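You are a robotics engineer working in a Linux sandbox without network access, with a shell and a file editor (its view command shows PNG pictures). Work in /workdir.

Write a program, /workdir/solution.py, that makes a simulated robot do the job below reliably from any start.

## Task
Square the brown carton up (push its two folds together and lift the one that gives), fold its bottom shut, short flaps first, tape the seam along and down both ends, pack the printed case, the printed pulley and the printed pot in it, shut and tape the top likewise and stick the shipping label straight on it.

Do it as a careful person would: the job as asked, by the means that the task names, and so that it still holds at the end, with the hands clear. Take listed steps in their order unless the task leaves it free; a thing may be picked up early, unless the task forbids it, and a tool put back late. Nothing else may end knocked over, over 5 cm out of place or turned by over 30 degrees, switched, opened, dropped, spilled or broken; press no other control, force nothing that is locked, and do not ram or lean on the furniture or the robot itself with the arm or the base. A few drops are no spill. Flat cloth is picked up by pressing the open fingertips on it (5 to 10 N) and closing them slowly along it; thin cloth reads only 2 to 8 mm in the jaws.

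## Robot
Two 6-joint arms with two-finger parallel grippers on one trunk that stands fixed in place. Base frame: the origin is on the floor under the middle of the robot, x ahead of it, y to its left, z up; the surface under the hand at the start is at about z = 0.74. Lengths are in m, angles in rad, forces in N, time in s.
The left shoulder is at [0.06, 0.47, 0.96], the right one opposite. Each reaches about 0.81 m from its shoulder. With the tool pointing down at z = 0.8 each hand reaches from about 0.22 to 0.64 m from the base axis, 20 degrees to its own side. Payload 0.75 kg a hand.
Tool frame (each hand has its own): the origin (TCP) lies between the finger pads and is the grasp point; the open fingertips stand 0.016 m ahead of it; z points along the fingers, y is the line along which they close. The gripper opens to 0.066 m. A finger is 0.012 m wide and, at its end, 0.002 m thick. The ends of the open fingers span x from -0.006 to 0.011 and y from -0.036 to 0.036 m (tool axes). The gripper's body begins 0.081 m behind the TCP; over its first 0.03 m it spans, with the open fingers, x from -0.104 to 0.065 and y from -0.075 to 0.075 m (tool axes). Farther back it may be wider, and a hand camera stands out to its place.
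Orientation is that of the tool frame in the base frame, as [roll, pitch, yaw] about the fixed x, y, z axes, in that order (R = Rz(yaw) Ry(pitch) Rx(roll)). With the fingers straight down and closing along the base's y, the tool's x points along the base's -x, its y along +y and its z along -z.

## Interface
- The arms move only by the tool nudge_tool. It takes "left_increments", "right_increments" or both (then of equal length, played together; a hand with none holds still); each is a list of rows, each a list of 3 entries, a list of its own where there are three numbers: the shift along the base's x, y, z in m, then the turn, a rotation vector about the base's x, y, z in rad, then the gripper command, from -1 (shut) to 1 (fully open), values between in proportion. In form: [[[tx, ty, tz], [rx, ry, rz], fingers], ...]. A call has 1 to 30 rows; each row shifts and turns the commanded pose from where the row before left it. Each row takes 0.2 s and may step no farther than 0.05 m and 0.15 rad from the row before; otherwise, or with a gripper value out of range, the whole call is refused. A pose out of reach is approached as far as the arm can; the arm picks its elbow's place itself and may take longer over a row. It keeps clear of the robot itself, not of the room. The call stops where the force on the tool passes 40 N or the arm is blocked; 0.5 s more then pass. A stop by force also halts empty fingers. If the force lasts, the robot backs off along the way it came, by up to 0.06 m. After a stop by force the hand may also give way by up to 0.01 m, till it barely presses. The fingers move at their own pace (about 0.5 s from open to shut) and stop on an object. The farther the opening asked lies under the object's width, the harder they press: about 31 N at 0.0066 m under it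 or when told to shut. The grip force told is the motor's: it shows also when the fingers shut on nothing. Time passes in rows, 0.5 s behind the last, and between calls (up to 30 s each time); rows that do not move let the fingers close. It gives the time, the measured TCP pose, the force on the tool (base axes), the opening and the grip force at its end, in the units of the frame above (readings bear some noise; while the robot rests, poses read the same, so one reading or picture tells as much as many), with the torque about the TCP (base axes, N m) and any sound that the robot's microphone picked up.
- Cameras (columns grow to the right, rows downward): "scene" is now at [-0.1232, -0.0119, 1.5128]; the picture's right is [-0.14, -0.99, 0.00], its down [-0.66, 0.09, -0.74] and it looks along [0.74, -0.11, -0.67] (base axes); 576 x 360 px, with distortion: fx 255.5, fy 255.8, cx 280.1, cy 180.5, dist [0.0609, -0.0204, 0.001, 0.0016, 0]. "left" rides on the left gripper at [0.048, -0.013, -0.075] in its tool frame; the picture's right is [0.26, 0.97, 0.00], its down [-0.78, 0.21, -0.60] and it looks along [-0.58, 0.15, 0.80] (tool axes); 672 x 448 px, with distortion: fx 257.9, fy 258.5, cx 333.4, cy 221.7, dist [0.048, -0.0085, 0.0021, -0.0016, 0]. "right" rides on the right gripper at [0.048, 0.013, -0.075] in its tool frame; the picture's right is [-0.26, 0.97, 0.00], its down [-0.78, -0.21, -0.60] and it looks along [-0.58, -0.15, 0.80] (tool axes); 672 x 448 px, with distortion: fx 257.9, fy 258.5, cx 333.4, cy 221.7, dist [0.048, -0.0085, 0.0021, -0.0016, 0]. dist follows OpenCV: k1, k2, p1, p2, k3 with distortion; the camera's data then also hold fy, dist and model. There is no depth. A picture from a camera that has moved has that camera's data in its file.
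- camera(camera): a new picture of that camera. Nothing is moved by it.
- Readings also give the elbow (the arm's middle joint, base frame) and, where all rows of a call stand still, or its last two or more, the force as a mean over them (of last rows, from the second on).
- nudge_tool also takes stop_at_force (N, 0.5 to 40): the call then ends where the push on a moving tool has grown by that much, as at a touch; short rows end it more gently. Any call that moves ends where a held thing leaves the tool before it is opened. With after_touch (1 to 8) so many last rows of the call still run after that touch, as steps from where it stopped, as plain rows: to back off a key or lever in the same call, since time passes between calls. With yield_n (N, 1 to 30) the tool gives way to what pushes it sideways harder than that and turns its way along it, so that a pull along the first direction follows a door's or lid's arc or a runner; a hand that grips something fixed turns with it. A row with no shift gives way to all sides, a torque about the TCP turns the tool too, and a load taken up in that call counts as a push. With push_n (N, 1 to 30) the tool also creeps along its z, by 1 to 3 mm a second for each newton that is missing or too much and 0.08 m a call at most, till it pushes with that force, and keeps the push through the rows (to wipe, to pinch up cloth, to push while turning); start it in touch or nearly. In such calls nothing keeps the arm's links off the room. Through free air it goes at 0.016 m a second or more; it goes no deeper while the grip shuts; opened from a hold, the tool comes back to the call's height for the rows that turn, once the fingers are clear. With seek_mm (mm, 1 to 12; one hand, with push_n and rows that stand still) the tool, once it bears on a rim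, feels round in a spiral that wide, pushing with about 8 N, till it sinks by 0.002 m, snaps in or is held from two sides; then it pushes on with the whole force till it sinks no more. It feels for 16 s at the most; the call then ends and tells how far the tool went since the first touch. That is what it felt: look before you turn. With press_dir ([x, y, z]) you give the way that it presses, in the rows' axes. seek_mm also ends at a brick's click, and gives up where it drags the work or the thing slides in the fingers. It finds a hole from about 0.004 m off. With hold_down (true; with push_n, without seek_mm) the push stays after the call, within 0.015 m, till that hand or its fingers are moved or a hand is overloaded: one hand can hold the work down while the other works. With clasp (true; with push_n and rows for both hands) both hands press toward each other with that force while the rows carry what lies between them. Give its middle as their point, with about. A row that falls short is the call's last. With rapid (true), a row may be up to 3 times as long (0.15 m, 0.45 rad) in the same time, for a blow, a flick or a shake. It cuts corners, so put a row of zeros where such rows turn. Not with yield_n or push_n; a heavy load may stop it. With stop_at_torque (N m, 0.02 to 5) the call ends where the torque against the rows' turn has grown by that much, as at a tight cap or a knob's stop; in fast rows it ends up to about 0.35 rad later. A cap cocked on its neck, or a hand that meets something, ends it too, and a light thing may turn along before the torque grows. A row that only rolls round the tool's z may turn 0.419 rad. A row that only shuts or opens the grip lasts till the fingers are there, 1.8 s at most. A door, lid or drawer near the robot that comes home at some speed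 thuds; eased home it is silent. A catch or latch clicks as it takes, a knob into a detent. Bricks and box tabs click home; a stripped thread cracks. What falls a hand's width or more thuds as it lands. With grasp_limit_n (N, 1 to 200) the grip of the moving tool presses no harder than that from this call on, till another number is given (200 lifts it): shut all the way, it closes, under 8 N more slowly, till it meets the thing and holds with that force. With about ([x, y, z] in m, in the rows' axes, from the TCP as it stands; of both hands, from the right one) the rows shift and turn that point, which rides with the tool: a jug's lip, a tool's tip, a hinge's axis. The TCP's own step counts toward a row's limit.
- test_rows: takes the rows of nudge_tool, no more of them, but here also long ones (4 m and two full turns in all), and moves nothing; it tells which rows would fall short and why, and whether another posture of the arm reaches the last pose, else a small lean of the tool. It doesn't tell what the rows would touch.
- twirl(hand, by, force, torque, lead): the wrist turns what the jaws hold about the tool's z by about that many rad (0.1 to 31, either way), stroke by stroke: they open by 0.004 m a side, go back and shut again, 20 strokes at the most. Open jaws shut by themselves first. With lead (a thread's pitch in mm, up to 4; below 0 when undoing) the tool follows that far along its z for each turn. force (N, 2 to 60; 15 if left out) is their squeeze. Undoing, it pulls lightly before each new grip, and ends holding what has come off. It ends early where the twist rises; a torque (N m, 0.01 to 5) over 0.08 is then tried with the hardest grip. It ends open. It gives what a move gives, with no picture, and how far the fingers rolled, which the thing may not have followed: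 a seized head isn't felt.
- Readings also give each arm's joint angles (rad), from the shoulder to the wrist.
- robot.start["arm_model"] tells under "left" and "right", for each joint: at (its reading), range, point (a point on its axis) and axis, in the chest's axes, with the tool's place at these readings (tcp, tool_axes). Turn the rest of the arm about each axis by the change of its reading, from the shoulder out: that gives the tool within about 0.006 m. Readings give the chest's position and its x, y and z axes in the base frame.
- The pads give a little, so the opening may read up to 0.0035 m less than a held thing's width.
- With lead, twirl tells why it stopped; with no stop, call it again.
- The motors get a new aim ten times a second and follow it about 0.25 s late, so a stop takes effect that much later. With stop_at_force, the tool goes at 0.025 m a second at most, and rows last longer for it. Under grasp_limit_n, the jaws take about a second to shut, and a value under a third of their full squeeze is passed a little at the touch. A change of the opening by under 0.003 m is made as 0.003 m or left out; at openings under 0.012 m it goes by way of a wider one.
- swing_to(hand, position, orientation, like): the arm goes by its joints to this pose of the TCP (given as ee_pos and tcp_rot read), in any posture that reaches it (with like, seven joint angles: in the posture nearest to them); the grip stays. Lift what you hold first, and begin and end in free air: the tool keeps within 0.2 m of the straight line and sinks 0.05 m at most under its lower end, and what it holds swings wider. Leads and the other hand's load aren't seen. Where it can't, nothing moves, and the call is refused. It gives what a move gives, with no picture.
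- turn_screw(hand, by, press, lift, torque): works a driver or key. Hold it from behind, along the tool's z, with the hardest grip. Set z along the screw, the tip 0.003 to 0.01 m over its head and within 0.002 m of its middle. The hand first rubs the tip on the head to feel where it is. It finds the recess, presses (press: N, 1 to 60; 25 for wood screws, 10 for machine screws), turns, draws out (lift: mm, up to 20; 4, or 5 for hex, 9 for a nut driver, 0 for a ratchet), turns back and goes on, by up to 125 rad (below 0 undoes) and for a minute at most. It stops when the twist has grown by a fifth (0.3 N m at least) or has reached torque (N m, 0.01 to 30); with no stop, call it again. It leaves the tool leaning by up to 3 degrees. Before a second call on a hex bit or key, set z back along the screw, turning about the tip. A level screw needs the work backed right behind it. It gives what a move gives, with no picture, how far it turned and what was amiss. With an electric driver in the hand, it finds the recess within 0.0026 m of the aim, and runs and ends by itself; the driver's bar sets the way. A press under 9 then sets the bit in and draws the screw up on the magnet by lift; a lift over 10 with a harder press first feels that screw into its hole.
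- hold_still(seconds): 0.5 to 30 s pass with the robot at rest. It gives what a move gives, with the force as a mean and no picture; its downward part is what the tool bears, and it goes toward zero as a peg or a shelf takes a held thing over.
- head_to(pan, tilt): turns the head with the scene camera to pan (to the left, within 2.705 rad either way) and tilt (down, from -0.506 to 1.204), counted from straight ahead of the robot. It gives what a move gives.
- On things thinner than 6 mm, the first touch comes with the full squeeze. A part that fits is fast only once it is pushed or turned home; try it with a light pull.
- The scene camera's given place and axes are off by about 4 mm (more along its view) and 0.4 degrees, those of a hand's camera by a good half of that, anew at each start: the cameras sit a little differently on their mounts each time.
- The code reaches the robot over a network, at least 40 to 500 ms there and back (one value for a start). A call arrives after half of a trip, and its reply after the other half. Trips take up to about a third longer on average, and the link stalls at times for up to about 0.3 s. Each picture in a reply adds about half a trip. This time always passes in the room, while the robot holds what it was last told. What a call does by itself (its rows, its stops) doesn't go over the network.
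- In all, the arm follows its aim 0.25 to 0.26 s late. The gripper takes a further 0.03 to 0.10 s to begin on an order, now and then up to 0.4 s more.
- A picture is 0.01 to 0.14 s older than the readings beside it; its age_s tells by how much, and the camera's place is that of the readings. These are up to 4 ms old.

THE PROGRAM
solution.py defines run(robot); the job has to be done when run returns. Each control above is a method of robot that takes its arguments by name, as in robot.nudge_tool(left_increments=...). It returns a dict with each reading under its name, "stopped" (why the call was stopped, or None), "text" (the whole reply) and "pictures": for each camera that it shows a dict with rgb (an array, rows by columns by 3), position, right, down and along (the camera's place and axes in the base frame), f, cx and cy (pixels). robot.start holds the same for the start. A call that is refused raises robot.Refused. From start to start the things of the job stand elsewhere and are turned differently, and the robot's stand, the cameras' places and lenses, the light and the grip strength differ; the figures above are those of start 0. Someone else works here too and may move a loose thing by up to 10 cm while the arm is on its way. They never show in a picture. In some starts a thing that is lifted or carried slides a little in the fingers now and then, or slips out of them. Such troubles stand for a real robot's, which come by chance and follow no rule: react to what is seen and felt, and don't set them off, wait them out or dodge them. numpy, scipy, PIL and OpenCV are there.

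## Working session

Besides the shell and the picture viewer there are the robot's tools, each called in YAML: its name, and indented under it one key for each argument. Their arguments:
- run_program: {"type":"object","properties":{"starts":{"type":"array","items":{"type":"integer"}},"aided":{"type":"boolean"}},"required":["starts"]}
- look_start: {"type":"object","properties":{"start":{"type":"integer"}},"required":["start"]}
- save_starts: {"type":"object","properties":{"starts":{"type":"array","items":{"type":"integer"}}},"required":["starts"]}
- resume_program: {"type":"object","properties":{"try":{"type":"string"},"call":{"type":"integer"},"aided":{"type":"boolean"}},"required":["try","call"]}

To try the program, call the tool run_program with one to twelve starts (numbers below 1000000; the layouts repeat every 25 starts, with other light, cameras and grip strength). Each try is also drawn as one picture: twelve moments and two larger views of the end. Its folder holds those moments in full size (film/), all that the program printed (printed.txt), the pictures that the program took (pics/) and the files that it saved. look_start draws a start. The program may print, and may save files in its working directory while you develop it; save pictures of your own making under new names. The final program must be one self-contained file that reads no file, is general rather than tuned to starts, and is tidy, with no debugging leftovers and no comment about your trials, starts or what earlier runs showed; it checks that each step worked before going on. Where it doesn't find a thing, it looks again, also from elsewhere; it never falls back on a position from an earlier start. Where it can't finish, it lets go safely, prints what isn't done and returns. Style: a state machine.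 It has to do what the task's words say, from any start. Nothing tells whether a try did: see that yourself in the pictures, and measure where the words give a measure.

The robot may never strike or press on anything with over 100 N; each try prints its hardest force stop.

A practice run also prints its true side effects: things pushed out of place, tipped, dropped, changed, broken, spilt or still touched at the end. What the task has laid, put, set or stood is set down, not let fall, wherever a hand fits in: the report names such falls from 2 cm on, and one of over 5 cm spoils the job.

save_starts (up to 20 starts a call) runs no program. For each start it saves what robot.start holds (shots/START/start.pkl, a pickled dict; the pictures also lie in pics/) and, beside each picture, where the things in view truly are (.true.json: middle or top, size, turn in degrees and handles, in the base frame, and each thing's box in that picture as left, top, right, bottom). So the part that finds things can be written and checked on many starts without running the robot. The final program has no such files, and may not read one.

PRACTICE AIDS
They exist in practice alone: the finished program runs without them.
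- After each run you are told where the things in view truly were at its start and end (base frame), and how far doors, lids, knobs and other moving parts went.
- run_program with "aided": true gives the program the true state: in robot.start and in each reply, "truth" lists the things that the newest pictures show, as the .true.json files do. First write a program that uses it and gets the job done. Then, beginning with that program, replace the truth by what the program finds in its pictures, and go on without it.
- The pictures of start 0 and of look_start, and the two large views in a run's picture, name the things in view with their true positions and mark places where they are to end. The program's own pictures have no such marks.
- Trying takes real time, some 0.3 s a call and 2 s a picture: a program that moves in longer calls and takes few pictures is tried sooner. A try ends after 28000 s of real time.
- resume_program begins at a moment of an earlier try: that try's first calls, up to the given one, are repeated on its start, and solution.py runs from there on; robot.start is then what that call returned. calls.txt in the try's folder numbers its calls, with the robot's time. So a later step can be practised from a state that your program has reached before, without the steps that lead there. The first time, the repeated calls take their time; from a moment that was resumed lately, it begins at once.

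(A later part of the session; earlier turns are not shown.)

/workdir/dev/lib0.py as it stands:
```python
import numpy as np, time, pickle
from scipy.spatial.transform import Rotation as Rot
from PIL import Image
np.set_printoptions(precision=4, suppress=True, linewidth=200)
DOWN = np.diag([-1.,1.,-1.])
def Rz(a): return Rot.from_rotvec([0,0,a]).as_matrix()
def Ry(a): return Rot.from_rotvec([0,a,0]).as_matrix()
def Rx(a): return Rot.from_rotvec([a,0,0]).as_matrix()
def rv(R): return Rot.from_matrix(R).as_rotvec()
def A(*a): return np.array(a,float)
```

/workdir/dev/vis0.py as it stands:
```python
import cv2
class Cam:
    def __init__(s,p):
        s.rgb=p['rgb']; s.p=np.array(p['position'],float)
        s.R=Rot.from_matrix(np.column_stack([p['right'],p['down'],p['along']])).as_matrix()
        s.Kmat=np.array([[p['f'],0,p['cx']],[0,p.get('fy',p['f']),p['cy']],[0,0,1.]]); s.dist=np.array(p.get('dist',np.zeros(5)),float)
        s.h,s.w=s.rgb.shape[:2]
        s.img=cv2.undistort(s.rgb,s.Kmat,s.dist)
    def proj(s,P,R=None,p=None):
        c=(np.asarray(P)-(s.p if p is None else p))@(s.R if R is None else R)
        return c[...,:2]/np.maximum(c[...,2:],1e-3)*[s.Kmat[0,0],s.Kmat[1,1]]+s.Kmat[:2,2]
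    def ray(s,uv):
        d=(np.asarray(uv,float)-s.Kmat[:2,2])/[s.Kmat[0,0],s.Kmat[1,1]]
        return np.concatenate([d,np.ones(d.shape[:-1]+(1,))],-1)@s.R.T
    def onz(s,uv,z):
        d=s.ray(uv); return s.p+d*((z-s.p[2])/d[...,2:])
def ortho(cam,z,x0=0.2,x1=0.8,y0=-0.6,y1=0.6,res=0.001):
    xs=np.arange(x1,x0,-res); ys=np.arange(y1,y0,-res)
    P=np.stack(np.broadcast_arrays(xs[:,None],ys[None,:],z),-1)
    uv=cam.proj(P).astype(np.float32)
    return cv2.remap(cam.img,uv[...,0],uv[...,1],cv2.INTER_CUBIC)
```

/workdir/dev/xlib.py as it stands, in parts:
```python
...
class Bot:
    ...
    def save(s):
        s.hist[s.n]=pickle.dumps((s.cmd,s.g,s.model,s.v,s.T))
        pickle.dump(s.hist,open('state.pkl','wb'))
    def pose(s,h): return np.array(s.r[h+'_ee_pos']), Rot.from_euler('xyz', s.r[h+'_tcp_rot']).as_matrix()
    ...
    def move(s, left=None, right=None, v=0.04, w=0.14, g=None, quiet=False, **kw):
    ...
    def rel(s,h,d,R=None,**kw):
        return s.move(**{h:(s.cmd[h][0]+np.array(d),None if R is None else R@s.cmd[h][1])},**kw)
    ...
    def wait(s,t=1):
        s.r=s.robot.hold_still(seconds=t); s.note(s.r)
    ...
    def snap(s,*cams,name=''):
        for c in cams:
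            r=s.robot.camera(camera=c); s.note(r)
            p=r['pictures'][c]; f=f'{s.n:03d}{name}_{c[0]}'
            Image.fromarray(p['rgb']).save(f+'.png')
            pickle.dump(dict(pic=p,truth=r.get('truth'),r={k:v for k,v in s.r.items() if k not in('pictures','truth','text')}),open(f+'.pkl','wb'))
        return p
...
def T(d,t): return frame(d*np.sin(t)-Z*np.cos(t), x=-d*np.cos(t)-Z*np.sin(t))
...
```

run_program:
  starts: [1,26,51]
  aided: true

```text
start 1: the program ran to its end; ended at 28 s after 20 calls; force stops 0; side effects: none; picture: runs/019_start1/film.png
truly, at the start (base frame, m): brown carton middle [0.452, -0.015, 0.742], turned -88.0 degrees; printed case middle [0.542, 0.395, 0.763], turned -153.0 degrees; brown carton inside top [0.407, -0.016, 0.818], turned -88.0 degrees; printed pulley middle [0.576, 0.306, 0.764], turned -159.0 degrees; printed pot middle [0.609, 0.218, 0.769], turned -159.0 degrees; shipping label middle [0.654, -0.294, 0.815], turned -97.0 degrees; brown carton back bottom flap middle [0.368, -0.168, 0.751], turned to 0.0 degrees (shut 90.0, open 0.0); brown carton back wall middle [0.457, -0.165, 0.751], turned to 178.0 degrees (shut 90.0, open 0.0); brown carton front bottom flap middle [0.363, -0.018, 0.742], turned to 0.0 degrees (shut 90.0, open 0.0); brown carton left bottom flap middle [0.366, 0.017, 0.748], turned to 0.0 degrees (shut 90.0, open 0.0); brown carton left wall middle [0.451, 0.02, 0.748], turned to 2.0 degrees (shut 90.0, open 0.0); parts board middle [0.576, 0.306, 0.744], turned -159.0 degrees; brown carton back top flap middle [0.546, -0.162, 0.751], turned to 0.0 degrees (shut 90.0, open 0.0); brown carton left top flap middle [0.535, 0.023, 0.748], turned to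 0.0 degrees (shut 90.0, open 0.0); brown carton front top flap middle [0.541, -0.012, 0.742], turned to 0.0 degrees (shut 90.0, open 0.0)
truly, at the end (base frame, m): brown carton middle [0.446, -0.047, 0.742], turned -90.0 degrees; printed case middle [0.542, 0.395, 0.763], turned -153.0 degrees; brown carton inside top [0.401, -0.047, 0.818], turned -90.0 degrees; printed pulley middle [0.576, 0.306, 0.764], turned -159.0 degrees; printed pot middle [0.609, 0.218, 0.769], turned -159.0 degrees; shipping label middle [0.654, -0.294, 0.815], turned -97.0 degrees; brown carton left wall middle [0.446, -0.012, 0.748], turned to 2.0 degrees (shut 90.0, open 0.0); brown carton left top flap middle [0.531, -0.013, 0.748], turned to 0.0 degrees (shut 90.0, open 0.0); brown carton left bottom flap middle [0.361, -0.011, 0.748], turned to 0.0 degrees (shut 90.0, open 0.0); brown carton front top flap middle [0.535, -0.048, 0.742], turned to 0.0 degrees (shut 90.0, open 0.0); brown carton front bottom flap middle [0.357, -0.047, 0.742], turned to 0.1 degrees (shut 90.0, open 0.0); brown carton back wall middle [0.445, -0.197, 0.751], turned to 178.0 degrees (shut 90.0, open 0.0); brown carton back top flap middle [0.534, -0.198, 0.751], turned to 0.1 degrees (shut 90.0, open 0.0); brown carton back bottom flap middle [0.356, -0.196, 0.751], turned to 0.1 degrees (shut 90.0, open 0.0); parts board middle [0.576, 0.306, 0.744], turned -159.0 degrees; label feeder middle [0.68, -0.297, 0.777], turned -97.0 degrees
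truly, parts that move: brown carton back bottom flap turns from 90 (shut) to 0 (open) degrees: 0 at the start, 0 to 0.1 on the way, 0.1 at the end; brown carton back wall turns from 90 (shut) to 0 (open) degrees: 178 at the start, 178 to 178 on the way, 178 at the end; brown carton front bottom flap turns from 90 (shut) to 0 (open) degrees: 0 at the start, 0 to 0.1 on the way, 0.1 at the end; brown carton left bottom flap turns from 90 (shut) to 0 (open) degrees: 0 at the start, 0 to 0 on the way, 0 at the end; brown carton left wall turns from 90 (shut) to 0 (open) degrees: 2 at the start, 2 to 2 on the way, 2 at the end; brown carton back top flap turns from 90 (shut) to 0 (open) degrees: 0 at the start, 0 to 0.1 on the way, 0.1 at the end; brown carton left top flap turns from 90 (shut) to 0 (open) degrees: 0 at the start, 0 to 0 on the way, 0 at the end; brown carton front top flap turns from 90 (shut) to 0 (open) degrees: 0 at the start, 0 to 0 on the way, 0 at the end
variant 11 11
 #5 th=2.0 tilt=0 FL=[-10.  15.   7.] FR=[ -9. -13.   8.]
 #6 th=2.0 tilt=0 FL=[ 6. -1.  6.] FR=[-1. -0. -6.]
 #7 th=2.0 tilt=0 FL=[-10.  10.   6.] FR=[-3. -2. -4.]
 #8 th=2.0 tilt=0 FL=[-10.  11.   5.] FR=[-5. -3. -3.]
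 #9 th=2.0 tilt=0 FL=[-9. 10.  5.] FR=[-7. -5. -0.]
 #10 th=2.0 tilt=0 FL=[  9. -10.   3.] FR=[ 0. -1. -4.]
 #11 th=2.0 tilt=0 FL=[-7.  3.  6.] FR=[-4. -4. -3.]
 #12 th=2.0 tilt=0 FL=[-9.  9.  4.] FR=[-8. -5. -1.]
 #13 th=2.0 tilt=0 FL=[-10.  12.  10.] FR=[-9. -7. -1.]
 #14 th=2.0 tilt=0 FL=[  7. -10.   2.] FR=[-11. -10.  -3.]
 #15 th=2.0 tilt=0 FL=[-5.  1.  6.] FR=[-12. -10.  -3.]
 #16 th=2.0 tilt=0 FL=[-9.  9.  8.] FR=[-12. -11.  -2.]
 #17 th=2.0 tilt=0 FL=[-7.  6.  5.] FR=[-12. -10.  -3.]

start 26: the program ran to its end; ended at 16 s after 10 calls; force stops 0; side effects: carton is still touched; carton right is still touched; carton back is still touched; carton left is still touched; picture: runs/019_start26/film.png
truly, at the start (base frame, m): brown carton middle [0.452, -0.015, 0.742], turned -88.0 degrees; printed case middle [0.542, 0.395, 0.763], turned -153.0 degrees; brown carton inside top [0.407, -0.016, 0.818], turned -88.0 degrees; printed pulley middle [0.576, 0.306, 0.764], turned -159.0 degrees; printed pot middle [0.609, 0.218, 0.769], turned -159.0 degrees; shipping label middle [0.654, -0.294, 0.815], turned -97.0 degrees; brown carton front bottom flap middle [0.363, -0.018, 0.742], turned to 0.0 degrees (shut 90.0, open 0.0); brown carton left bottom flap middle [0.366, 0.017, 0.748], turned to 0.0 degrees (shut 90.0, open 0.0); brown carton back bottom flap middle [0.368, -0.168, 0.751], turned to 0.0 degrees (shut 90.0, open 0.0); brown carton left wall middle [0.451, 0.02, 0.748], turned to 2.0 degrees (shut 90.0, open 0.0); brown carton back wall middle [0.457, -0.165, 0.751], turned to 178.0 degrees (shut 90.0, open 0.0); brown carton left top flap middle [0.535, 0.023, 0.748], turned to 0.0 degrees (shut 90.0, open 0.0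); brown carton front top flap middle [0.541, -0.012, 0.742], turned to 0.0 degrees (shut 90.0, open 0.0); brown carton back top flap middle [0.546, -0.162, 0.751], turned to 0.0 degrees (shut 90.0, open 0.0); parts board middle [0.576, 0.306, 0.744], turned -159.0 degrees
truly, at the end (base frame, m): brown carton middle [0.455, -0.011, 0.742], turned -89.0 degrees; printed case middle [0.542, 0.395, 0.763], turned -153.0 degrees; brown carton inside top [0.41, -0.012, 0.819], turned -89.0 degrees; printed pulley middle [0.576, 0.306, 0.764], turned -159.0 degrees; printed pot middle [0.609, 0.218, 0.769], turned -159.0 degrees; shipping label middle [0.654, -0.294, 0.815], turned -97.0 degrees; brown carton left wall middle [0.455, 0.027, 0.766], turned to 15.5 degrees (shut 90.0, open 0.0); brown carton right wall middle [0.458, -0.194, 0.762], turned to 15.5 degrees (shut 90.0, open 0.0); brown carton left top flap middle [0.539, 0.028, 0.767], turned to 0.0 degrees (shut 90.0, open 0.0); brown carton left bottom flap middle [0.37, 0.025, 0.765], turned to -0.0 degrees (shut 90.0, open 0.0); brown carton back wall middle [0.458, -0.156, 0.786], turned to 164.6 degrees (shut 90.0, open 0.0); brown carton right bottom flap middle [0.374, -0.196, 0.762], turned to 0.1 degrees (shut 90.0, open 0.0); brown carton right top flap middle [0.543, -0.193, 0.763], turned to -0.0 degrees (shut 90.0, open 0.0); brown carton front bottom flap middle [0.367, -0.013, 0.742], turned to 0.5 degrees (shut 90.0, open 0.0); brown carton back bottom flap middle [0.369, -0.157, 0.785], turned to 0.0 degrees (shut 90.0, open 0.0); brown carton back top flap middle [0.546, -0.154, 0.787], turned to 0.0 degrees (shut 90.0, open 0.0)
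truly, parts that move: brown carton front bottom flap turns from 90 (shut) to 0 (open) degrees: 0 at the start, 0 to 0.5 on the way, 0.5 at the end; brown carton left bottom flap turns from 90 (shut) to 0 (open) degrees: 0 at the start, 0 to 0 on the way, -0 at the end; brown carton back bottom flap turns from 90 (shut) to 0 (open) degrees: 0 at the start, 0 to 0 on the way, 0 at the end; brown carton left wall turns from 90 (shut) to 0 (open) degrees: 2 at the start, 2 to 15.5 on the way, 15.5 at the end; brown carton back wall turns from 90 (shut) to 0 (open) degrees: 178 at the start, 164.6 to 178 on the way, 164.6 at the end; brown carton left top flap turns from 90 (shut) to 0 (open) degrees: 0 at the start, 0 to 0 on the way, 0 at the end; brown carton front top flap turns from 90 (shut) to 0 (open) degrees: 0 at the start, 0 to 0 on the way, 0 at the end; brown carton back top flap turns from 90 (shut) to 0 (open) degrees: 0 at the start, 0 to 0 on the way, 0 at the end
variant 22 48
 #5 th=2.0 tilt=0 FL=[-13.  17.  12.] FR=[-4. -8.  3.]
 #6 th=2.0 tilt=5 FL=[-14.  19.  11.] FR=[ -1. -10.  -6.]
 #7 th=12.8 tilt=1 FL=[-16.  26.  16.] FR=[ -0. -13.  -5.]

start 51: the program ran to its end; ended at 15 s after 11 calls; force stops 0; side effects: carton back is still touched; carton left is still touched; picture: runs/019_start51/film.png
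truly, at the start (base frame, m): brown carton middle [0.452, -0.015, 0.742], turned -88.0 degrees; printed case middle [0.542, 0.395, 0.763], turned -153.0 degrees; brown carton inside top [0.407, -0.016, 0.818], turned -88.0 degrees; printed pulley middle [0.576, 0.306, 0.764], turned -159.0 degrees; printed pot middle [0.609, 0.218, 0.769], turned -159.0 degrees; shipping label middle [0.654, -0.294, 0.815], turned -97.0 degrees; brown carton back bottom flap middle [0.368, -0.168, 0.751], turned to 0.0 degrees (shut 90.0, open 0.0); brown carton back wall middle [0.457, -0.165, 0.751], turned to 178.0 degrees (shut 90.0, open 0.0); brown carton front bottom flap middle [0.363, -0.018, 0.742], turned to 0.0 degrees (shut 90.0, open 0.0); brown carton left bottom flap middle [0.366, 0.017, 0.748], turned to 0.0 degrees (shut 90.0, open 0.0); brown carton left wall middle [0.451, 0.02, 0.748], turned to 2.0 degrees (shut 90.0, open 0.0); brown carton back top flap middle [0.546, -0.162, 0.751], turned to 0.0 degrees (shut 90.0, open 0.0); brown carton front top flap middle [0.541, -0.012, 0.742], turned to 0.0 degrees (shut 90.0, open 0.0); brown carton left top flap middle [0.535, 0.023, 0.748], turned to 0.0 degrees (shut 90.0, open 0.0); parts board middle [0.576, 0.306, 0.744], turned -159.0 degrees
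truly, at the end (base frame, m): brown carton middle [0.459, -0.015, 0.742], turned -89.0 degrees; printed case middle [0.542, 0.395, 0.763], turned -153.0 degrees; brown carton inside top [0.414, -0.016, 0.819], turned -89.0 degrees; printed pulley middle [0.576, 0.306, 0.764], turned -159.0 degrees; printed pot middle [0.609, 0.218, 0.769], turned -159.0 degrees; shipping label middle [0.654, -0.294, 0.815], turned -97.0 degrees; brown carton left wall middle [0.458, 0.023, 0.764], turned to 14.2 degrees (shut 90.0, open 0.0); brown carton right wall middle [0.462, -0.198, 0.76], turned to 14.2 degrees (shut 90.0, open 0.0); brown carton back wall middle [0.461, -0.16, 0.782], turned to 165.8 degrees (shut 90.0, open 0.0); brown carton left top flap middle [0.543, 0.025, 0.764], turned to 0.0 degrees (shut 90.0, open 0.0); brown carton left bottom flap middle [0.373, 0.022, 0.764], turned to 0.0 degrees (shut 90.0, open 0.0); brown carton right bottom flap middle [0.377, -0.199, 0.76], turned to -0.0 degrees (shut 90.0, open 0.0); brown carton right top flap middle [0.547, -0.196, 0.761], turned to -0.0 degrees (shut 90.0, open 0.0); brown carton back bottom flap middle [0.372, -0.162, 0.782], turned to 0.0 degrees (shut 90.0, open 0.0); brown carton back top flap middle [0.55, -0.158, 0.783], turned to 0.0 degrees (shut 90.0, open 0.0); brown carton front bottom flap middle [0.37, -0.016, 0.742], turned to 0.4 degrees (shut 90.0, open 0.0)
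truly, parts that move: brown carton back bottom flap turns from 90 (shut) to 0 (open) degrees: 0 at the start, 0 to 0 on the way, 0 at the end; brown carton back wall turns from 90 (shut) to 0 (open) degrees: 178 at the start, 165.8 to 178 on the way, 165.8 at the end; brown carton front bottom flap turns from 90 (shut) to 0 (open) degrees: 0 at the start, 0 to 0.4 on the way, 0.4 at the end; brown carton left bottom flap turns from 90 (shut) to 0 (open) degrees: 0 at the start, 0 to 0 on the way, 0 at the end; brown carton left wall turns from 90 (shut) to 0 (open) degrees: 2 at the start, 2 to 14.2 on the way, 14.2 at the end; brown carton back top flap turns from 90 (shut) to 0 (open) degrees: 0 at the start, 0 to 0 on the way, 0 at the end; brown carton front top flap turns from 90 (shut) to 0 (open) degrees: 0 at the start, 0 to 0 on the way, 0 at the end; brown carton left top flap turns from 90 (shut) to 0 (open) degrees: 0 at the start, 0 to 0 on the way, 0 at the end
variant 22 11
 #5 th=2.0 tilt=0 FL=[-13.  15.   9.] FR=[ -8. -11.   4.]
 #6 th=2.0 tilt=5 FL=[-14.  17.  10.] FR=[ 0. -8. -5.]
 #7 th=2.2 tilt=4 FL=[-14.  24.  14.] FR=[ -4. -14.  -3.]
 #8 th=14.0 tilt=0 FL=[-17.  29.  15.] FR=[ -6. -19.  -0.]
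```

```bash
cd /workdir; cat > solution.py <<'E'
exec(open('/workdir/dev/xlib.py').read())
def run(robot):
    b=Bot(robot,('019_start26',10)); u=b.v['u']
    def th(tag=''): 
        C=b.T['brown carton']; print(f" #{b.n} {tag} th={b.T['left wall']['now']} c={C['centre']} tilt={C['tilt']} FL={np.round(b.r.get('left_ft_force',0))} FR={np.round(b.r.get('right_ft_force',0))}")
    c=A(*b.T['brown carton']['centre']); Hn=c+0.11*u; tip=A(0,0,0.016)
    RR=b.cmd['right'][1]
    def arc(angs):
        return [(Hn+0.152*(np.cos(rad(a))*u+np.sin(rad(a))*Z)+0.008*Z*(1 if up else -0.5)-0.005*u-RR@tip,RR) for a in angs]
    up=True
    b.move(left=(b.cmd['left'][0]-0.012*u,None),right=arc([25]),v=0.01); th()
    for hold in (0,0,25):
        up=True
        for a in ([35,45,55],[65,75],[85,92]):
            b.move(right=arc(a),v=0.015,quiet=True); th()
        if hold: b.wait(hold); th('held')
        else: b.snap('right','scene')
        up=False
        b.move(right=arc([85,75,65,55,45]),v=0.015,quiet=True); th()
        b.move(right=arc([40,35,30]),v=0.015,quiet=True); th('released')
E
```

```text
(no output)
```

resume_program:
  try: "runs/019_start26"
  call: 10
  aided: true

```text
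start 26: the program ran to its end; ended at 69 s after 21 calls; force stops 0; side effects: carton left is still touched; carton back is still touched; picture: runs/020_start26/film.png
truly, at the start (base frame, m): brown carton middle [0.452, -0.015, 0.742], turned -88.0 degrees; printed case middle [0.542, 0.395, 0.763], turned -153.0 degrees; brown carton inside top [0.407, -0.016, 0.818], turned -88.0 degrees; printed pulley middle [0.576, 0.306, 0.764], turned -159.0 degrees; printed pot middle [0.609, 0.218, 0.769], turned -159.0 degrees; shipping label middle [0.654, -0.294, 0.815], turned -97.0 degrees; brown carton front bottom flap middle [0.363, -0.018, 0.742], turned to 0.0 degrees (shut 90.0, open 0.0); brown carton left bottom flap middle [0.366, 0.017, 0.748], turned to 0.0 degrees (shut 90.0, open 0.0); brown carton back bottom flap middle [0.368, -0.168, 0.751], turned to 0.0 degrees (shut 90.0, open 0.0); brown carton left wall middle [0.451, 0.02, 0.748], turned to 2.0 degrees (shut 90.0, open 0.0); brown carton back wall middle [0.457, -0.165, 0.751], turned to 178.0 degrees (shut 90.0, open 0.0); brown carton left top flap middle [0.535, 0.023, 0.748], turned to 0.0 degrees (shut 90.0, open 0.0); brown carton front top flap middle [0.541, -0.012, 0.742], turned to 0.0 degrees (shut 90.0, open 0.0); brown carton back top flap middle [0.546, -0.162, 0.751], turned to 0.0 degrees (shut 90.0, open 0.0); parts board middle [0.576, 0.306, 0.744], turned -159.0 degrees
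truly, at the end (base frame, m): brown carton middle [0.458, -0.026, 0.742], turned -84.0 degrees; printed case middle [0.542, 0.395, 0.763], turned -153.0 degrees; brown carton inside top [0.414, -0.031, 0.818], turned -84.0 degrees; printed pulley middle [0.576, 0.306, 0.764], turned -159.0 degrees; printed pot middle [0.609, 0.218, 0.769], turned -159.0 degrees; shipping label middle [0.654, -0.294, 0.815], turned -97.0 degrees; brown carton left wall middle [0.446, 0.09, 0.818], turned to 93.9 degrees (shut 90.0, open 0.0); brown carton left top flap middle [0.53, 0.099, 0.818], turned to 0.8 degrees (shut 90.0, open 0.0); brown carton left bottom flap middle [0.361, 0.081, 0.818], turned to -0.0 degrees (shut 90.0, open 0.0); brown carton right wall middle [0.469, -0.132, 0.819], turned to 93.9 degrees (shut 90.0, open 0.0); brown carton right bottom flap middle [0.385, -0.141, 0.818], turned to 0.1 degrees (shut 90.0, open 0.0); brown carton front top flap middle [0.546, -0.017, 0.742], turned to 1.0 degrees (shut 90.0, open 0.0); brown carton right top flap middle [0.554, -0.123, 0.818], turned to -0.0 degrees (shut 90.0, open 0.0); brown carton front bottom flap middle [0.37, -0.035, 0.742], turned to 0.9 degrees (shut 90.0, open 0.0); brown carton back wall middle [0.457, -0.016, 0.895], turned to 86.1 degrees (shut 90.0, open 0.0); brown carton back top flap middle [0.545, -0.006, 0.895], turned to 0.0 degrees (shut 90.0, open 0.0)
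truly, parts that move: brown carton front bottom flap turns from 90 (shut) to 0 (open) degrees: 0 at the start, 0 to 1 on the way, 0.9 at the end; brown carton left bottom flap turns from 90 (shut) to 0 (open) degrees: 0 at the start, 0 to 0 on the way, -0 at the end; brown carton back bottom flap turns from 90 (shut) to 0 (open) degrees: 0 at the start, 0 to 0 on the way, 0 at the end; brown carton left wall turns from 90 (shut) to 0 (open) degrees: 2 at the start, 2 to 96.2 on the way, 93.9 at the end; brown carton back wall turns from 90 (shut) to 0 (open) degrees: 178 at the start, 83.8 to 178 on the way, 86.1 at the end; brown carton left top flap turns from 90 (shut) to 0 (open) degrees: 0 at the start, 0 to 0.9 on the way, 0.8 at the end; brown carton front top flap turns from 90 (shut) to 0 (open) degrees: 0 at the start, 0 to 1 on the way, 1 at the end; brown carton back top flap turns from 90 (shut) to 0 (open) degrees: 0 at the start, 0 to 0 on the way, 0 at the end
#11 l [0.457 0.101 0.76 ] e[4. 5. 4.] a[-0.  2.  3.] F[13.  0.  8.] w0.065 0.1
#11 r [ 0.468 -0.28   0.816] e[  4. -14.  -9.] a[-0.  3. -1.] F[ 2. -9. -4.] w0.0661 0.1
 #11  th=21.1 c=[0.456, -0.011, 0.742] tilt=1 FL=[13.  0.  8.] FR=[ 2. -9. -4.]
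 #12  th=53.9 c=[0.457, -0.011, 0.742] tilt=0 FL=[ 4. 10. 14.] FR=[-2. -8.  1.]
 #13  th=71.5 c=[0.459, -0.014, 0.742] tilt=0 FL=[ 3. 11. 11.] FR=[ -5. -17.  -0.]
 #14  th=89.6 c=[0.461, -0.016, 0.742] tilt=0 FL=[-0. 16. 14.] FR=[ -8. -17.   3.]
 #17  th=90.1 c=[0.455, -0.024, 0.742] tilt=0 FL=[-0.  6. 10.] FR=[ 1. -0.  4.]
 #18 released th=90.1 c=[0.455, -0.024, 0.742] tilt=0 FL=[-0.  5. 11.] FR=[ 2. -0.  3.]
 #19  th=90.1 c=[0.455, -0.025, 0.742] tilt=0 FL=[-1.  6. 12.] FR=[ 0.  0. -5.]
 #20  th=90.1 c=[0.455, -0.025, 0.742] tilt=0 FL=[ 1.  5. 11.] FR=[-1. -1. -5.]
 #21  th=95.0 c=[0.458, -0.025, 0.743] tilt=1 FL=[-1. 12. 10.] FR=[-11. -18.   4.]
 #24  th=93.9 c=[0.458, -0.025, 0.742] tilt=0 FL=[ 0.  7. 10.] FR=[2. 2. 3.]
 #25 released th=93.9 c=[0.458, -0.026, 0.742] tilt=0 FL=[-0.  5. 11.] FR=[2. 0. 3.]
 #26  th=93.9 c=[0.458, -0.026, 0.742] tilt=0 FL=[ 1.  4. 11.] FR=[-0. -1. -5.]
 #27  th=93.9 c=[0.457, -0.026, 0.742] tilt=0 FL=[ 0.  5. 11.] FR=[-1. -2. -4.]
 #28  th=95.2 c=[0.458, -0.026, 0.742] tilt=1 FL=[-1. 11. 12.] FR=[-11. -19.   4.]
 #29 held th=96.2 c=[0.459, -0.026, 0.742] tilt=1 FL=[-0. 14. 12.] FR=[ -4. -14.   6.]
 #30  th=94.1 c=[0.458, -0.026, 0.742] tilt=0 FL=[ 2.  4. 10.] FR=[1. 1. 2.]
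 #31 released th=93.9 c=[0.458, -0.026, 0.742] tilt=0 FL=[ 2.  4. 10.] FR=[2. 0. 4.]
```

View /workdir/runs/020_start26/film.png

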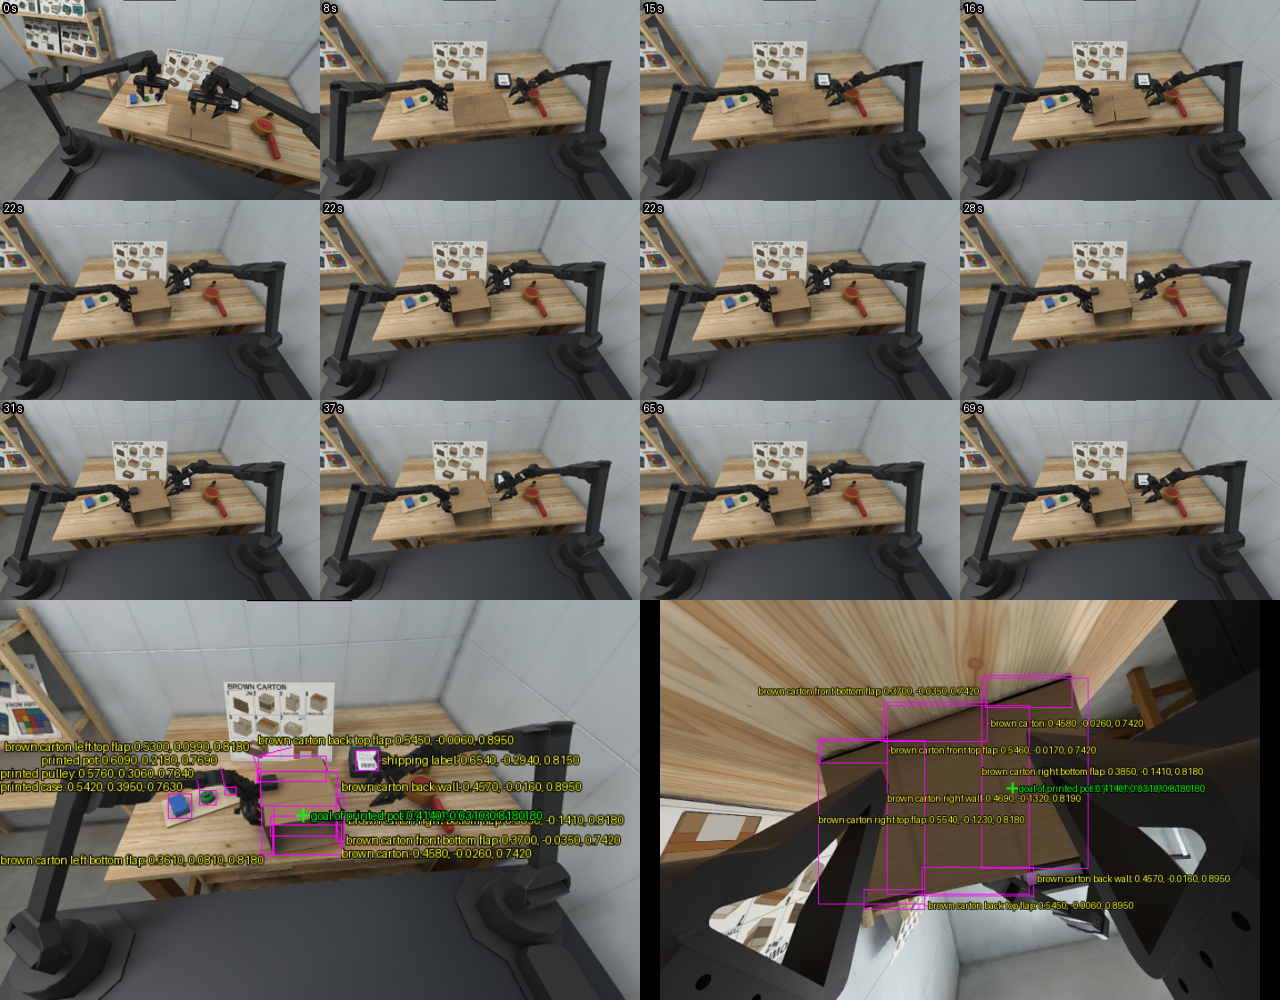

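```bash
cd /workdir; cat > solution.py <<'E'
exec(open('/workdir/dev/xlib.py').read())
def run(robot):
    b=Bot(robot,('020_start26',31)); u=b.v['u']
    def th(tag=''): 
        C=b.T['brown carton']; print(f" #{b.n} {tag} th={b.T['left wall']['now']} c={C['centre']} tilt={C['tilt']} yaw={C['yaw']}")
    b.rel('right',0.05*u+0.1*Z); th()
    b.rel('left',0.03*Z,v=0.01); th()
    b.rel('left',-0.08*u+0.05*Z); th()
    for i in range(3): b.wait(5); th()
E
```

```text
(no output)
```

resume_program:
  try: "runs/020_start26"
  call: 31
  aided: true

```text
start 26: the program ran to its end; ended at 89 s after 6 calls; force stops 0; side effects: none; picture: runs/021_start26/film.png
truly, at the start (base frame, m): brown carton middle [0.452, -0.015, 0.742], turned -88.0 degrees; printed case middle [0.542, 0.395, 0.763], turned -153.0 degrees; brown carton inside top [0.407, -0.016, 0.818], turned -88.0 degrees; printed pulley middle [0.576, 0.306, 0.764], turned -159.0 degrees; printed pot middle [0.609, 0.218, 0.769], turned -159.0 degrees; shipping label middle [0.654, -0.294, 0.815], turned -97.0 degrees; brown carton front bottom flap middle [0.363, -0.018, 0.742], turned to 0.0 degrees (shut 90.0, open 0.0); brown carton left bottom flap middle [0.366, 0.017, 0.748], turned to 0.0 degrees (shut 90.0, open 0.0); brown carton back bottom flap middle [0.368, -0.168, 0.751], turned to 0.0 degrees (shut 90.0, open 0.0); brown carton left wall middle [0.451, 0.02, 0.748], turned to 2.0 degrees (shut 90.0, open 0.0); brown carton back wall middle [0.457, -0.165, 0.751], turned to 178.0 degrees (shut 90.0, open 0.0); brown carton left top flap middle [0.535, 0.023, 0.748], turned to 0.0 degrees (shut 90.0, open 0.0); brown carton front top flap middle [0.541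, -0.012, 0.742], turned to 0.0 degrees (shut 90.0, open 0.0); brown carton back top flap middle [0.546, -0.162, 0.751], turned to 0.0 degrees (shut 90.0, open 0.0); parts board middle [0.576, 0.306, 0.744], turned -159.0 degrees
truly, at the end (base frame, m): brown carton middle [0.451, -0.023, 0.742], turned -84.0 degrees; printed case middle [0.542, 0.395, 0.763], turned -153.0 degrees; brown carton inside top [0.407, -0.027, 0.818], turned -84.0 degrees; printed pulley middle [0.576, 0.306, 0.764], turned -159.0 degrees; printed pot middle [0.609, 0.218, 0.769], turned -159.0 degrees; shipping label middle [0.654, -0.294, 0.815], turned -97.0 degrees; brown carton left wall middle [0.445, 0.037, 0.8], turned to 46.6 degrees (shut 90.0, open 0.0); brown carton left top flap middle [0.529, 0.046, 0.799], turned to 0.8 degrees (shut 90.0, open 0.0); brown carton right wall middle [0.468, -0.185, 0.797], turned to 46.6 degrees (shut 90.0, open 0.0); brown carton left bottom flap middle [0.36, 0.028, 0.8], turned to -0.0 degrees (shut 90.0, open 0.0); brown carton right bottom flap middle [0.384, -0.193, 0.797], turned to 0.1 degrees (shut 90.0, open 0.0); brown carton back wall middle [0.462, -0.125, 0.855], turned to 133.4 degrees (shut 90.0, open 0.0); brown carton right top flap middle [0.553, -0.175, 0.797], turned to -0.0 degrees (shut 90.0, open 0.0); brown carton back bottom flap middle [0.374, -0.134, 0.855], turned to 0.0 degrees (shut 90.0, open 0.0); parts board middle [0.576, 0.306, 0.744], turned -159.0 degrees; brown carton back top flap middle [0.55, -0.115, 0.855], turned to 0.0 degrees (shut 90.0, open 0.0)
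truly, parts that move: brown carton front bottom flap turns from 90 (shut) to 0 (open) degrees: 0 at the start, 0 to 1 on the way, 0.9 at the end; brown carton left bottom flap turns from 90 (shut) to 0 (open) degrees: 0 at the start, 0 to 0 on the way, -0 at the end; brown carton back bottom flap turns from 90 (shut) to 0 (open) degrees: 0 at the start, 0 to 0 on the way, 0 at the end; brown carton left wall turns from 90 (shut) to 0 (open) degrees: 2 at the start, 2 to 96.2 on the way, 46.6 at the end; brown carton back wall turns from 90 (shut) to 0 (open) degrees: 178 at the start, 83.8 to 178 on the way, 133.4 at the end; brown carton left top flap turns from 90 (shut) to 0 (open) degrees: 0 at the start, 0 to 0.9 on the way, 0.8 at the end; brown carton front top flap turns from 90 (shut) to 0 (open) degrees: 0 at the start, 0 to 0 on the way, 0 at the end; brown carton back top flap turns from 90 (shut) to 0 (open) degrees: 0 at the start, 0 to 0 on the way, 0 at the end
#32 r [ 0.462 -0.307  0.916] e[-3.  2. -8.] a[0. 3. 1.] F[-1.  1. -6.] w0.0661 0.0
 #32  th=93.9 c=[0.458, -0.026, 0.742] tilt=0 yaw=-84.0
#33 l [0.445 0.096 0.773] e[ -8.  -1. -13.] a[1. 2. 0.] F[ 6. -6. -5.] w0.0661 0.0
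 #33  th=89.7 c=[0.451, -0.024, 0.742] tilt=0 yaw=-84.0
#34 l [0.444 0.171 0.824] e[ -6.  -5. -11.] a[ 1.  2. -0.] F[ 9. -7. -5.] w0.0661 0.0
 #34  th=46.6 c=[0.451, -0.023, 0.742] tilt=0 yaw=-84.0
 #35  th=46.6 c=[0.451, -0.023, 0.742] tilt=0 yaw=-84.0
 #36  th=46.6 c=[0.451, -0.023, 0.742] tilt=0 yaw=-84.0
 #37  th=46.6 c=[0.451, -0.023, 0.742] tilt=0 yaw=-84.0
```

```bash
cd /workdir; cat > solution.py <<'E'
exec(open('/workdir/dev/xlib.py').read())
def run(robot):
    b=Bot(robot,('021_start26',35))
    def th(tag=''): 
        C=b.T['brown carton']; print(f" #{b.n} {tag} th={b.T['left wall']['now']} c={C['centre']} tilt={C['tilt']} yaw={C['yaw']} FR={np.round(b.r.get('right_ft_force',0))}")
    c=A(*b.T['brown carton']['centre']); a=rad(b.T['brown carton']['yaw']); u=A(np.cos(a),np.sin(a),0)
    Hn=c+0.11*u; tip=A(0,0,0.016); RR=T(-u,rad(48)); RL=T(u,rad(48))
    L0=c-0.11*u
    def arc(angs,r=0.152):
        return [(Hn+r*(np.cos(rad(a))*u+np.sin(rad(a))*Z)+0.008*Z*(1 if up else -0.5)-0.005*u-RR@tip,RR) for a in angs]
    up=False
    b.move(left=[(L0-0.03*u-RL@tip+0.05*Z,RL),(L0-0.02*u-RL@tip+0.003*Z,RL),(L0-0.003*u-RL@tip+0.003*Z,RL)],right=arc([44],0.2)+arc([44],0.165),v=0.02); th()
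    for k in range(3):
        t0=b.T['left wall']['now']
        up=True
        b.move(right=arc([t0-2],0.16)+arc(np.linspace(t0+3,92,6)),v=0.012,quiet=True); th('pushed')
        if k==0: b.snap('right')
        up=False
        b.move(right=arc(np.linspace(88,40,7)),v=0.012,quiet=True); th()
        b.move(right=arc([40],0.19),v=0.015,quiet=True); th('released')
        b.move(right=arc([b.T['left wall']['now']-4],0.19),quiet=True)
E
```

```text
(no output)
```

resume_program:
  try: "runs/021_start26"
  call: 35
  aided: true

```text
start 26: the program ran to its end; ended at 107 s after 14 calls; force stops 0; side effects: none; picture: runs/022_start26/film.png
truly, at the start (base frame, m): brown carton middle [0.452, -0.015, 0.742], turned -88.0 degrees; printed case middle [0.542, 0.395, 0.763], turned -153.0 degrees; brown carton inside top [0.407, -0.016, 0.818], turned -88.0 degrees; printed pulley middle [0.576, 0.306, 0.764], turned -159.0 degrees; printed pot middle [0.609, 0.218, 0.769], turned -159.0 degrees; shipping label middle [0.654, -0.294, 0.815], turned -97.0 degrees; brown carton front bottom flap middle [0.363, -0.018, 0.742], turned to 0.0 degrees (shut 90.0, open 0.0); brown carton left bottom flap middle [0.366, 0.017, 0.748], turned to 0.0 degrees (shut 90.0, open 0.0); brown carton back bottom flap middle [0.368, -0.168, 0.751], turned to 0.0 degrees (shut 90.0, open 0.0); brown carton left wall middle [0.451, 0.02, 0.748], turned to 2.0 degrees (shut 90.0, open 0.0); brown carton back wall middle [0.457, -0.165, 0.751], turned to 178.0 degrees (shut 90.0, open 0.0); brown carton left top flap middle [0.535, 0.023, 0.748], turned to 0.0 degrees (shut 90.0, open 0.0); brown carton front top flap middle [0.541, -0.012, 0.742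], turned to 0.0 degrees (shut 90.0, open 0.0); brown carton back top flap middle [0.546, -0.162, 0.751], turned to 0.0 degrees (shut 90.0, open 0.0); parts board middle [0.576, 0.306, 0.744], turned -159.0 degrees
truly, at the end (base frame, m): brown carton middle [0.455, -0.024, 0.742], turned -83.0 degrees; printed case middle [0.542, 0.395, 0.763], turned -153.0 degrees; brown carton inside top [0.411, -0.03, 0.818], turned -83.0 degrees; printed pot middle [0.609, 0.218, 0.769], turned -159.0 degrees; shipping label middle [0.654, -0.294, 0.815], turned -97.0 degrees; brown carton left wall middle [0.448, 0.035, 0.8], turned to 46.9 degrees (shut 90.0, open 0.0); brown carton right wall middle [0.475, -0.186, 0.797], turned to 46.9 degrees (shut 90.0, open 0.0); brown carton left bottom flap middle [0.364, 0.025, 0.8], turned to -0.0 degrees (shut 90.0, open 0.0); brown carton left top flap middle [0.532, 0.045, 0.799], turned to 0.8 degrees (shut 90.0, open 0.0); brown carton right bottom flap middle [0.391, -0.196, 0.797], turned to 0.1 degrees (shut 90.0, open 0.0); brown carton right top flap middle [0.559, -0.175, 0.797], turned to -0.0 degrees (shut 90.0, open 0.0); brown carton back wall middle [0.468, -0.126, 0.855], turned to 133.1 degrees (shut 90.0, open 0.0); brown carton front bottom flap middle [0.367, -0.035, 0.742], turned to 0.9 degrees (shut 90.0, open 0.0); brown carton back bottom flap middle [0.379, -0.137, 0.855], turned to 0.0 degrees (shut 90.0, open 0.0); brown carton back top flap middle [0.556, -0.115, 0.855], turned to 0.0 degrees (shut 90.0, open 0.0); red tape gun middle [0.487, -0.476, 0.769], turned -1.0 degrees
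truly, parts that move: brown carton front bottom flap turns from 90 (shut) to 0 (open) degrees: 0 at the start, 0 to 0.9 on the way, 0.9 at the end; brown carton left bottom flap turns from 90 (shut) to 0 (open) degrees: 0 at the start, 0 to 0 on the way, -0 at the end; brown carton back bottom flap turns from 90 (shut) to 0 (open) degrees: 0 at the start, 0 to 0 on the way, 0 at the end; brown carton left wall turns from 90 (shut) to 0 (open) degrees: 2 at the start, 2 to 95.8 on the way, 46.9 at the end; brown carton back wall turns from 90 (shut) to 0 (open) degrees: 178 at the start, 84.2 to 178 on the way, 133.1 at the end; brown carton left top flap turns from 90 (shut) to 0 (open) degrees: 0 at the start, 0 to 0.8 on the way, 0.8 at the end; brown carton front top flap turns from 90 (shut) to 0 (open) degrees: 0 at the start, 0 to 1 on the way, 1 at the end; brown carton back top flap turns from 90 (shut) to 0 (open) degrees: 0 at the start, 0 to 0 on the way, 0 at the end
#36 l [0.43 0.1  0.76] e[-8. -2.  4.] a[-0.  1. -1.] F[-7.  4.  5.] w0.0661 0.2
#36 r [ 0.475 -0.258  0.871] e[-0. -0.  8.] a[0. 2. 1.] F[-5. -2.  2.] w0.0661 0.0
 #36  th=46.6 c=[0.451, -0.023, 0.742] tilt=0 yaw=-84.0 FR=[-5. -2.  2.]
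 #37 pushed th=95.7 c=[0.45, -0.028, 0.742] tilt=0 yaw=-82.0 FR=[-9. -6.  0.]
 #39  th=46.9 c=[0.449, -0.025, 0.742] tilt=0 yaw=-83.0 FR=[1. 1. 2.]
 #40 released th=46.9 c=[0.449, -0.025, 0.742] tilt=0 yaw=-83.0 FR=[ 6.  1. -6.]
 #42 pushed th=79.8 c=[0.454, -0.024, 0.777] tilt=19 yaw=-82.0 FR=[-9. -5.  1.]
 #43  th=46.9 c=[0.452, -0.024, 0.742] tilt=0 yaw=-83.0 FR=[1. 1. 4.]
 #44 released th=46.9 c=[0.452, -0.024, 0.742] tilt=0 yaw=-83.0 FR=[ 5.  2. -6.]
 #46 pushed th=79.1 c=[0.457, -0.023, 0.778] tilt=19 yaw=-82.0 FR=[-9. -4.  1.]
 #47  th=46.9 c=[0.455, -0.024, 0.742] tilt=0 yaw=-83.0 FR=[2. 1. 3.]
 #48 released th=46.9 c=[0.455, -0.024, 0.742] tilt=0 yaw=-83.0 FR=[ 3.  1. -5.]
```

```bash
cd /workdir; cat > solution.py <<'E'
exec(open('/workdir/dev/xlib.py').read())
def run(robot):
    b=Bot(robot,('022_start26',37))
    def th(tag=''): 
        C=b.T['brown carton']; print(f" #{b.n} {tag} th={b.T['left wall']['now']} c={C['centre']} tilt={C['tilt']} yaw={C['yaw']} FR={np.round(b.r.get('right_ft_force',0))} {b.pose('right')[0]}")
    c=A(*b.T['brown carton']['centre']); a=rad(b.T['brown carton']['yaw']); u=A(np.cos(a),np.sin(a),0)
    Hn=c+0.11*u; tip=A(0,0,0.016); RR=T(-u,rad(48))
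    def arc(angs,r=0.135):
        return [(Hn+r*(np.cos(rad(a))*u+np.sin(rad(a))*Z)-RR@tip,RR) for a in angs]
    th(); print(Hn)
    b.move(right=arc([100]),v=0.01); th()
    b.rel('left',-0.08*u+0.1*Z,v=0.02); th()
    b.rel('left',-0.08*u+0.1*Z); th()
    for a in (110,120,130,140):
        b.move(right=arc([a]),v=0.01,quiet=True); th()
    b.snap('right','scene')
    b.move(right=arc([130,120,110,100,90,80],0.152),v=0.01,quiet=True); th()
    b.rel('right',0.05*u+0.05*Z); th()
E
```

```text
(no output)
```

resume_program:
  try: "runs/022_start26"
  call: 37
  aided: true

```text
start 26: the program ran to its end; ended at 99 s after 11 calls; force stops 0; side effects: none; picture: runs/023_start26/film.png
truly, at the start (base frame, m): brown carton middle [0.452, -0.015, 0.742], turned -88.0 degrees; printed case middle [0.542, 0.395, 0.763], turned -153.0 degrees; brown carton inside top [0.407, -0.016, 0.818], turned -88.0 degrees; printed pulley middle [0.576, 0.306, 0.764], turned -159.0 degrees; printed pot middle [0.609, 0.218, 0.769], turned -159.0 degrees; shipping label middle [0.654, -0.294, 0.815], turned -97.0 degrees; brown carton front bottom flap middle [0.363, -0.018, 0.742], turned to 0.0 degrees (shut 90.0, open 0.0); brown carton left bottom flap middle [0.366, 0.017, 0.748], turned to 0.0 degrees (shut 90.0, open 0.0); brown carton back bottom flap middle [0.368, -0.168, 0.751], turned to 0.0 degrees (shut 90.0, open 0.0); brown carton left wall middle [0.451, 0.02, 0.748], turned to 2.0 degrees (shut 90.0, open 0.0); brown carton back wall middle [0.457, -0.165, 0.751], turned to 178.0 degrees (shut 90.0, open 0.0); brown carton left top flap middle [0.535, 0.023, 0.748], turned to 0.0 degrees (shut 90.0, open 0.0); brown carton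 front top flap middle [0.541, -0.012, 0.742], turned to 0.0 degrees (shut 90.0, open 0.0); brown carton back top flap middle [0.546, -0.162, 0.751], turned to 0.0 degrees (shut 90.0, open 0.0); parts board middle [0.576, 0.306, 0.744], turned -159.0 degrees
truly, at the end (base frame, m): brown carton middle [0.416, 0.131, 0.742], turned -82.0 degrees; printed case middle [0.542, 0.395, 0.763], turned -153.0 degrees; printed pulley middle [0.576, 0.306, 0.764], turned -159.0 degrees; printed pot middle [0.609, 0.218, 0.769], turned -159.0 degrees; shipping label middle [0.654, -0.294, 0.815], turned -97.0 degrees; brown carton left wall middle [0.407, 0.192, 0.801], turned to 48.6 degrees (shut 90.0, open 0.0); brown carton left top flap middle [0.491, 0.204, 0.801], turned to 0.8 degrees (shut 90.0, open 0.0); brown carton left bottom flap middle [0.323, 0.18, 0.801], turned to -0.0 degrees (shut 90.0, open 0.0); brown carton right wall middle [0.439, -0.029, 0.799], turned to 48.6 degrees (shut 90.0, open 0.0); brown carton back wall middle [0.43, 0.033, 0.858], turned to 131.4 degrees (shut 90.0, open 0.0); brown carton right top flap middle [0.523, -0.016, 0.799], turned to -0.0 degrees (shut 90.0, open 0.0); brown carton right bottom flap middle [0.355, -0.041, 0.799], turned to 0.1 degrees (shut 90.0, open 0.0); brown carton back top flap middle [0.518, 0.046, 0.858], turned to 0.0 degrees (shut 90.0, open 0.0); brown carton front top flap middle [0.504, 0.144, 0.742], turned to 0.9 degrees (shut 90.0, open 0.0); brown carton back bottom flap middle [0.342, 0.02, 0.858], turned to 0.0 degrees (shut 90.0, open 0.0); brown carton front bottom flap middle [0.328, 0.118, 0.742], turned to 0.9 degrees (shut 90.0, open 0.0)
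truly, parts that move: brown carton front bottom flap turns from 90 (shut) to 0 (open) degrees: 0 at the start, 0 to 0.9 on the way, 0.9 at the end; brown carton left bottom flap turns from 90 (shut) to 0 (open) degrees: 0 at the start, 0 to 0 on the way, -0 at the end; brown carton back bottom flap turns from 90 (shut) to 0 (open) degrees: 0 at the start, 0 to 0 on the way, 0 at the end; brown carton left wall turns from 90 (shut) to 0 (open) degrees: 2 at the start, 2 to 103.4 on the way, 48.6 at the end; brown carton back wall turns from 90 (shut) to 0 (open) degrees: 178 at the start, 76.6 to 178 on the way, 131.4 at the end; brown carton left top flap turns from 90 (shut) to 0 (open) degrees: 0 at the start, 0 to 0.8 on the way, 0.8 at the end; brown carton front top flap turns from 90 (shut) to 0 (open) degrees: 0 at the start, 0 to 1 on the way, 0.9 at the end; brown carton back top flap turns from 90 (shut) to 0 (open) degrees: 0 at the start, 0 to 0 on the way, 0 at the end
 #37  th=95.7 c=[0.45, -0.028, 0.742] tilt=0 yaw=-82.0 FR=[-8. -6.  2.] [ 0.4642 -0.1389  0.9171]
[ 0.4653 -0.1369  0.742 ]
#38 r [ 0.464 -0.129  0.89 ] e[ 0. -4.  4.] a[-0.  2.  0.] F[-9. -7.  1.] w0.0661 0.1
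 #38  th=103.4 c=[0.45, -0.03, 0.745] tilt=2 yaw=-81.0 FR=[-9. -7.  1.] [ 0.4641 -0.1292  0.89  ]
#39 l [0.421 0.176 0.847] e[-6. -4. -9.] a[ 0.  2. -1.] F[ 8. -5. -6.] w0.0661 0.0
 #39  th=65.9 c=[0.435, 0.061, 0.742] tilt=0 yaw=-82.0 FR=[-8. -4.  2.] [ 0.4634 -0.1277  0.8895]
#40 l [0.411 0.254 0.95 ] e[-4. -6. -5.] a[-0.  2. -1.] F[ 5. -2. -4.] w0.0661 0.2
 #40  th=65.9 c=[0.435, 0.062, 0.742] tilt=0 yaw=-82.0 FR=[-7. -4.  3.] [ 0.4636 -0.1275  0.8896]
 #41  th=65.1 c=[0.432, 0.082, 0.742] tilt=0 yaw=-81.0 FR=[-9. -6.  2.] [ 0.4603 -0.1066  0.8828]
 #42  th=64.5 c=[0.428, 0.101, 0.742] tilt=0 yaw=-81.0 FR=[-8. -6.  2.] [ 0.4568 -0.0845  0.8725]
 #43  th=63.4 c=[0.423, 0.114, 0.742] tilt=0 yaw=-81.0 FR=[-10.  -8.   2.] [ 0.4545 -0.0668  0.8572]
 #44  th=61.0 c=[0.418, 0.13, 0.742] tilt=0 yaw=-81.0 FR=[-8. -8.  3.] [ 0.4526 -0.0499  0.8419]
 #47  th=48.6 c=[0.416, 0.131, 0.742] tilt=0 yaw=-82.0 FR=[11.  5. -4.] [ 0.4707 -0.1725  0.8924]
#48 r [ 0.478 -0.222  0.94 ] e[  0.   3. -12.] a[-0.  4.  1.] F[-0.  0. -5.] w0.0661 0.1
 #48  th=48.6 c=[0.416, 0.131, 0.742] tilt=0 yaw=-82.0 FR=[-0.  0. -5.] [ 0.4779 -0.2215  0.9402]
```

```bash
cd /workdir; cat > /tmp/a.py <<'E'
exec(open('/workdir/dev/xlib.py').read()); exec(open('/workdir/dev/vis0.py').read())
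C=[]
for f in ('runs/020_start26/016_s.pkl','runs/014_start1/026_s.pkl','runs/019_start51/011_s.pkl'):
    c=Cam(pickle.load(open(f,'rb'))['pic']); C.append(c); print(c.p)
ims=[]
for z in (0.74,0.833):
    row=[]
    for c in C:
        im=ortho(c,z,-0.1,0.5,-0.6,0.6,0.002)
        for x in np.arange(0,0.5,0.1): im[int((0.5-x)/0.002),::3]=(255,255,0)
        row.append(im)
    ims.append(np.hstack(row))
Image.fromarray(np.vstack(ims)).save('/tmp/m.png')
E
python3 /tmp/a.py
```

```text
[-0.1287 -0.0075  1.5029]
[-0.1306 -0.0194  1.5029]
[-0.1291 -0.0078  1.5028]
```

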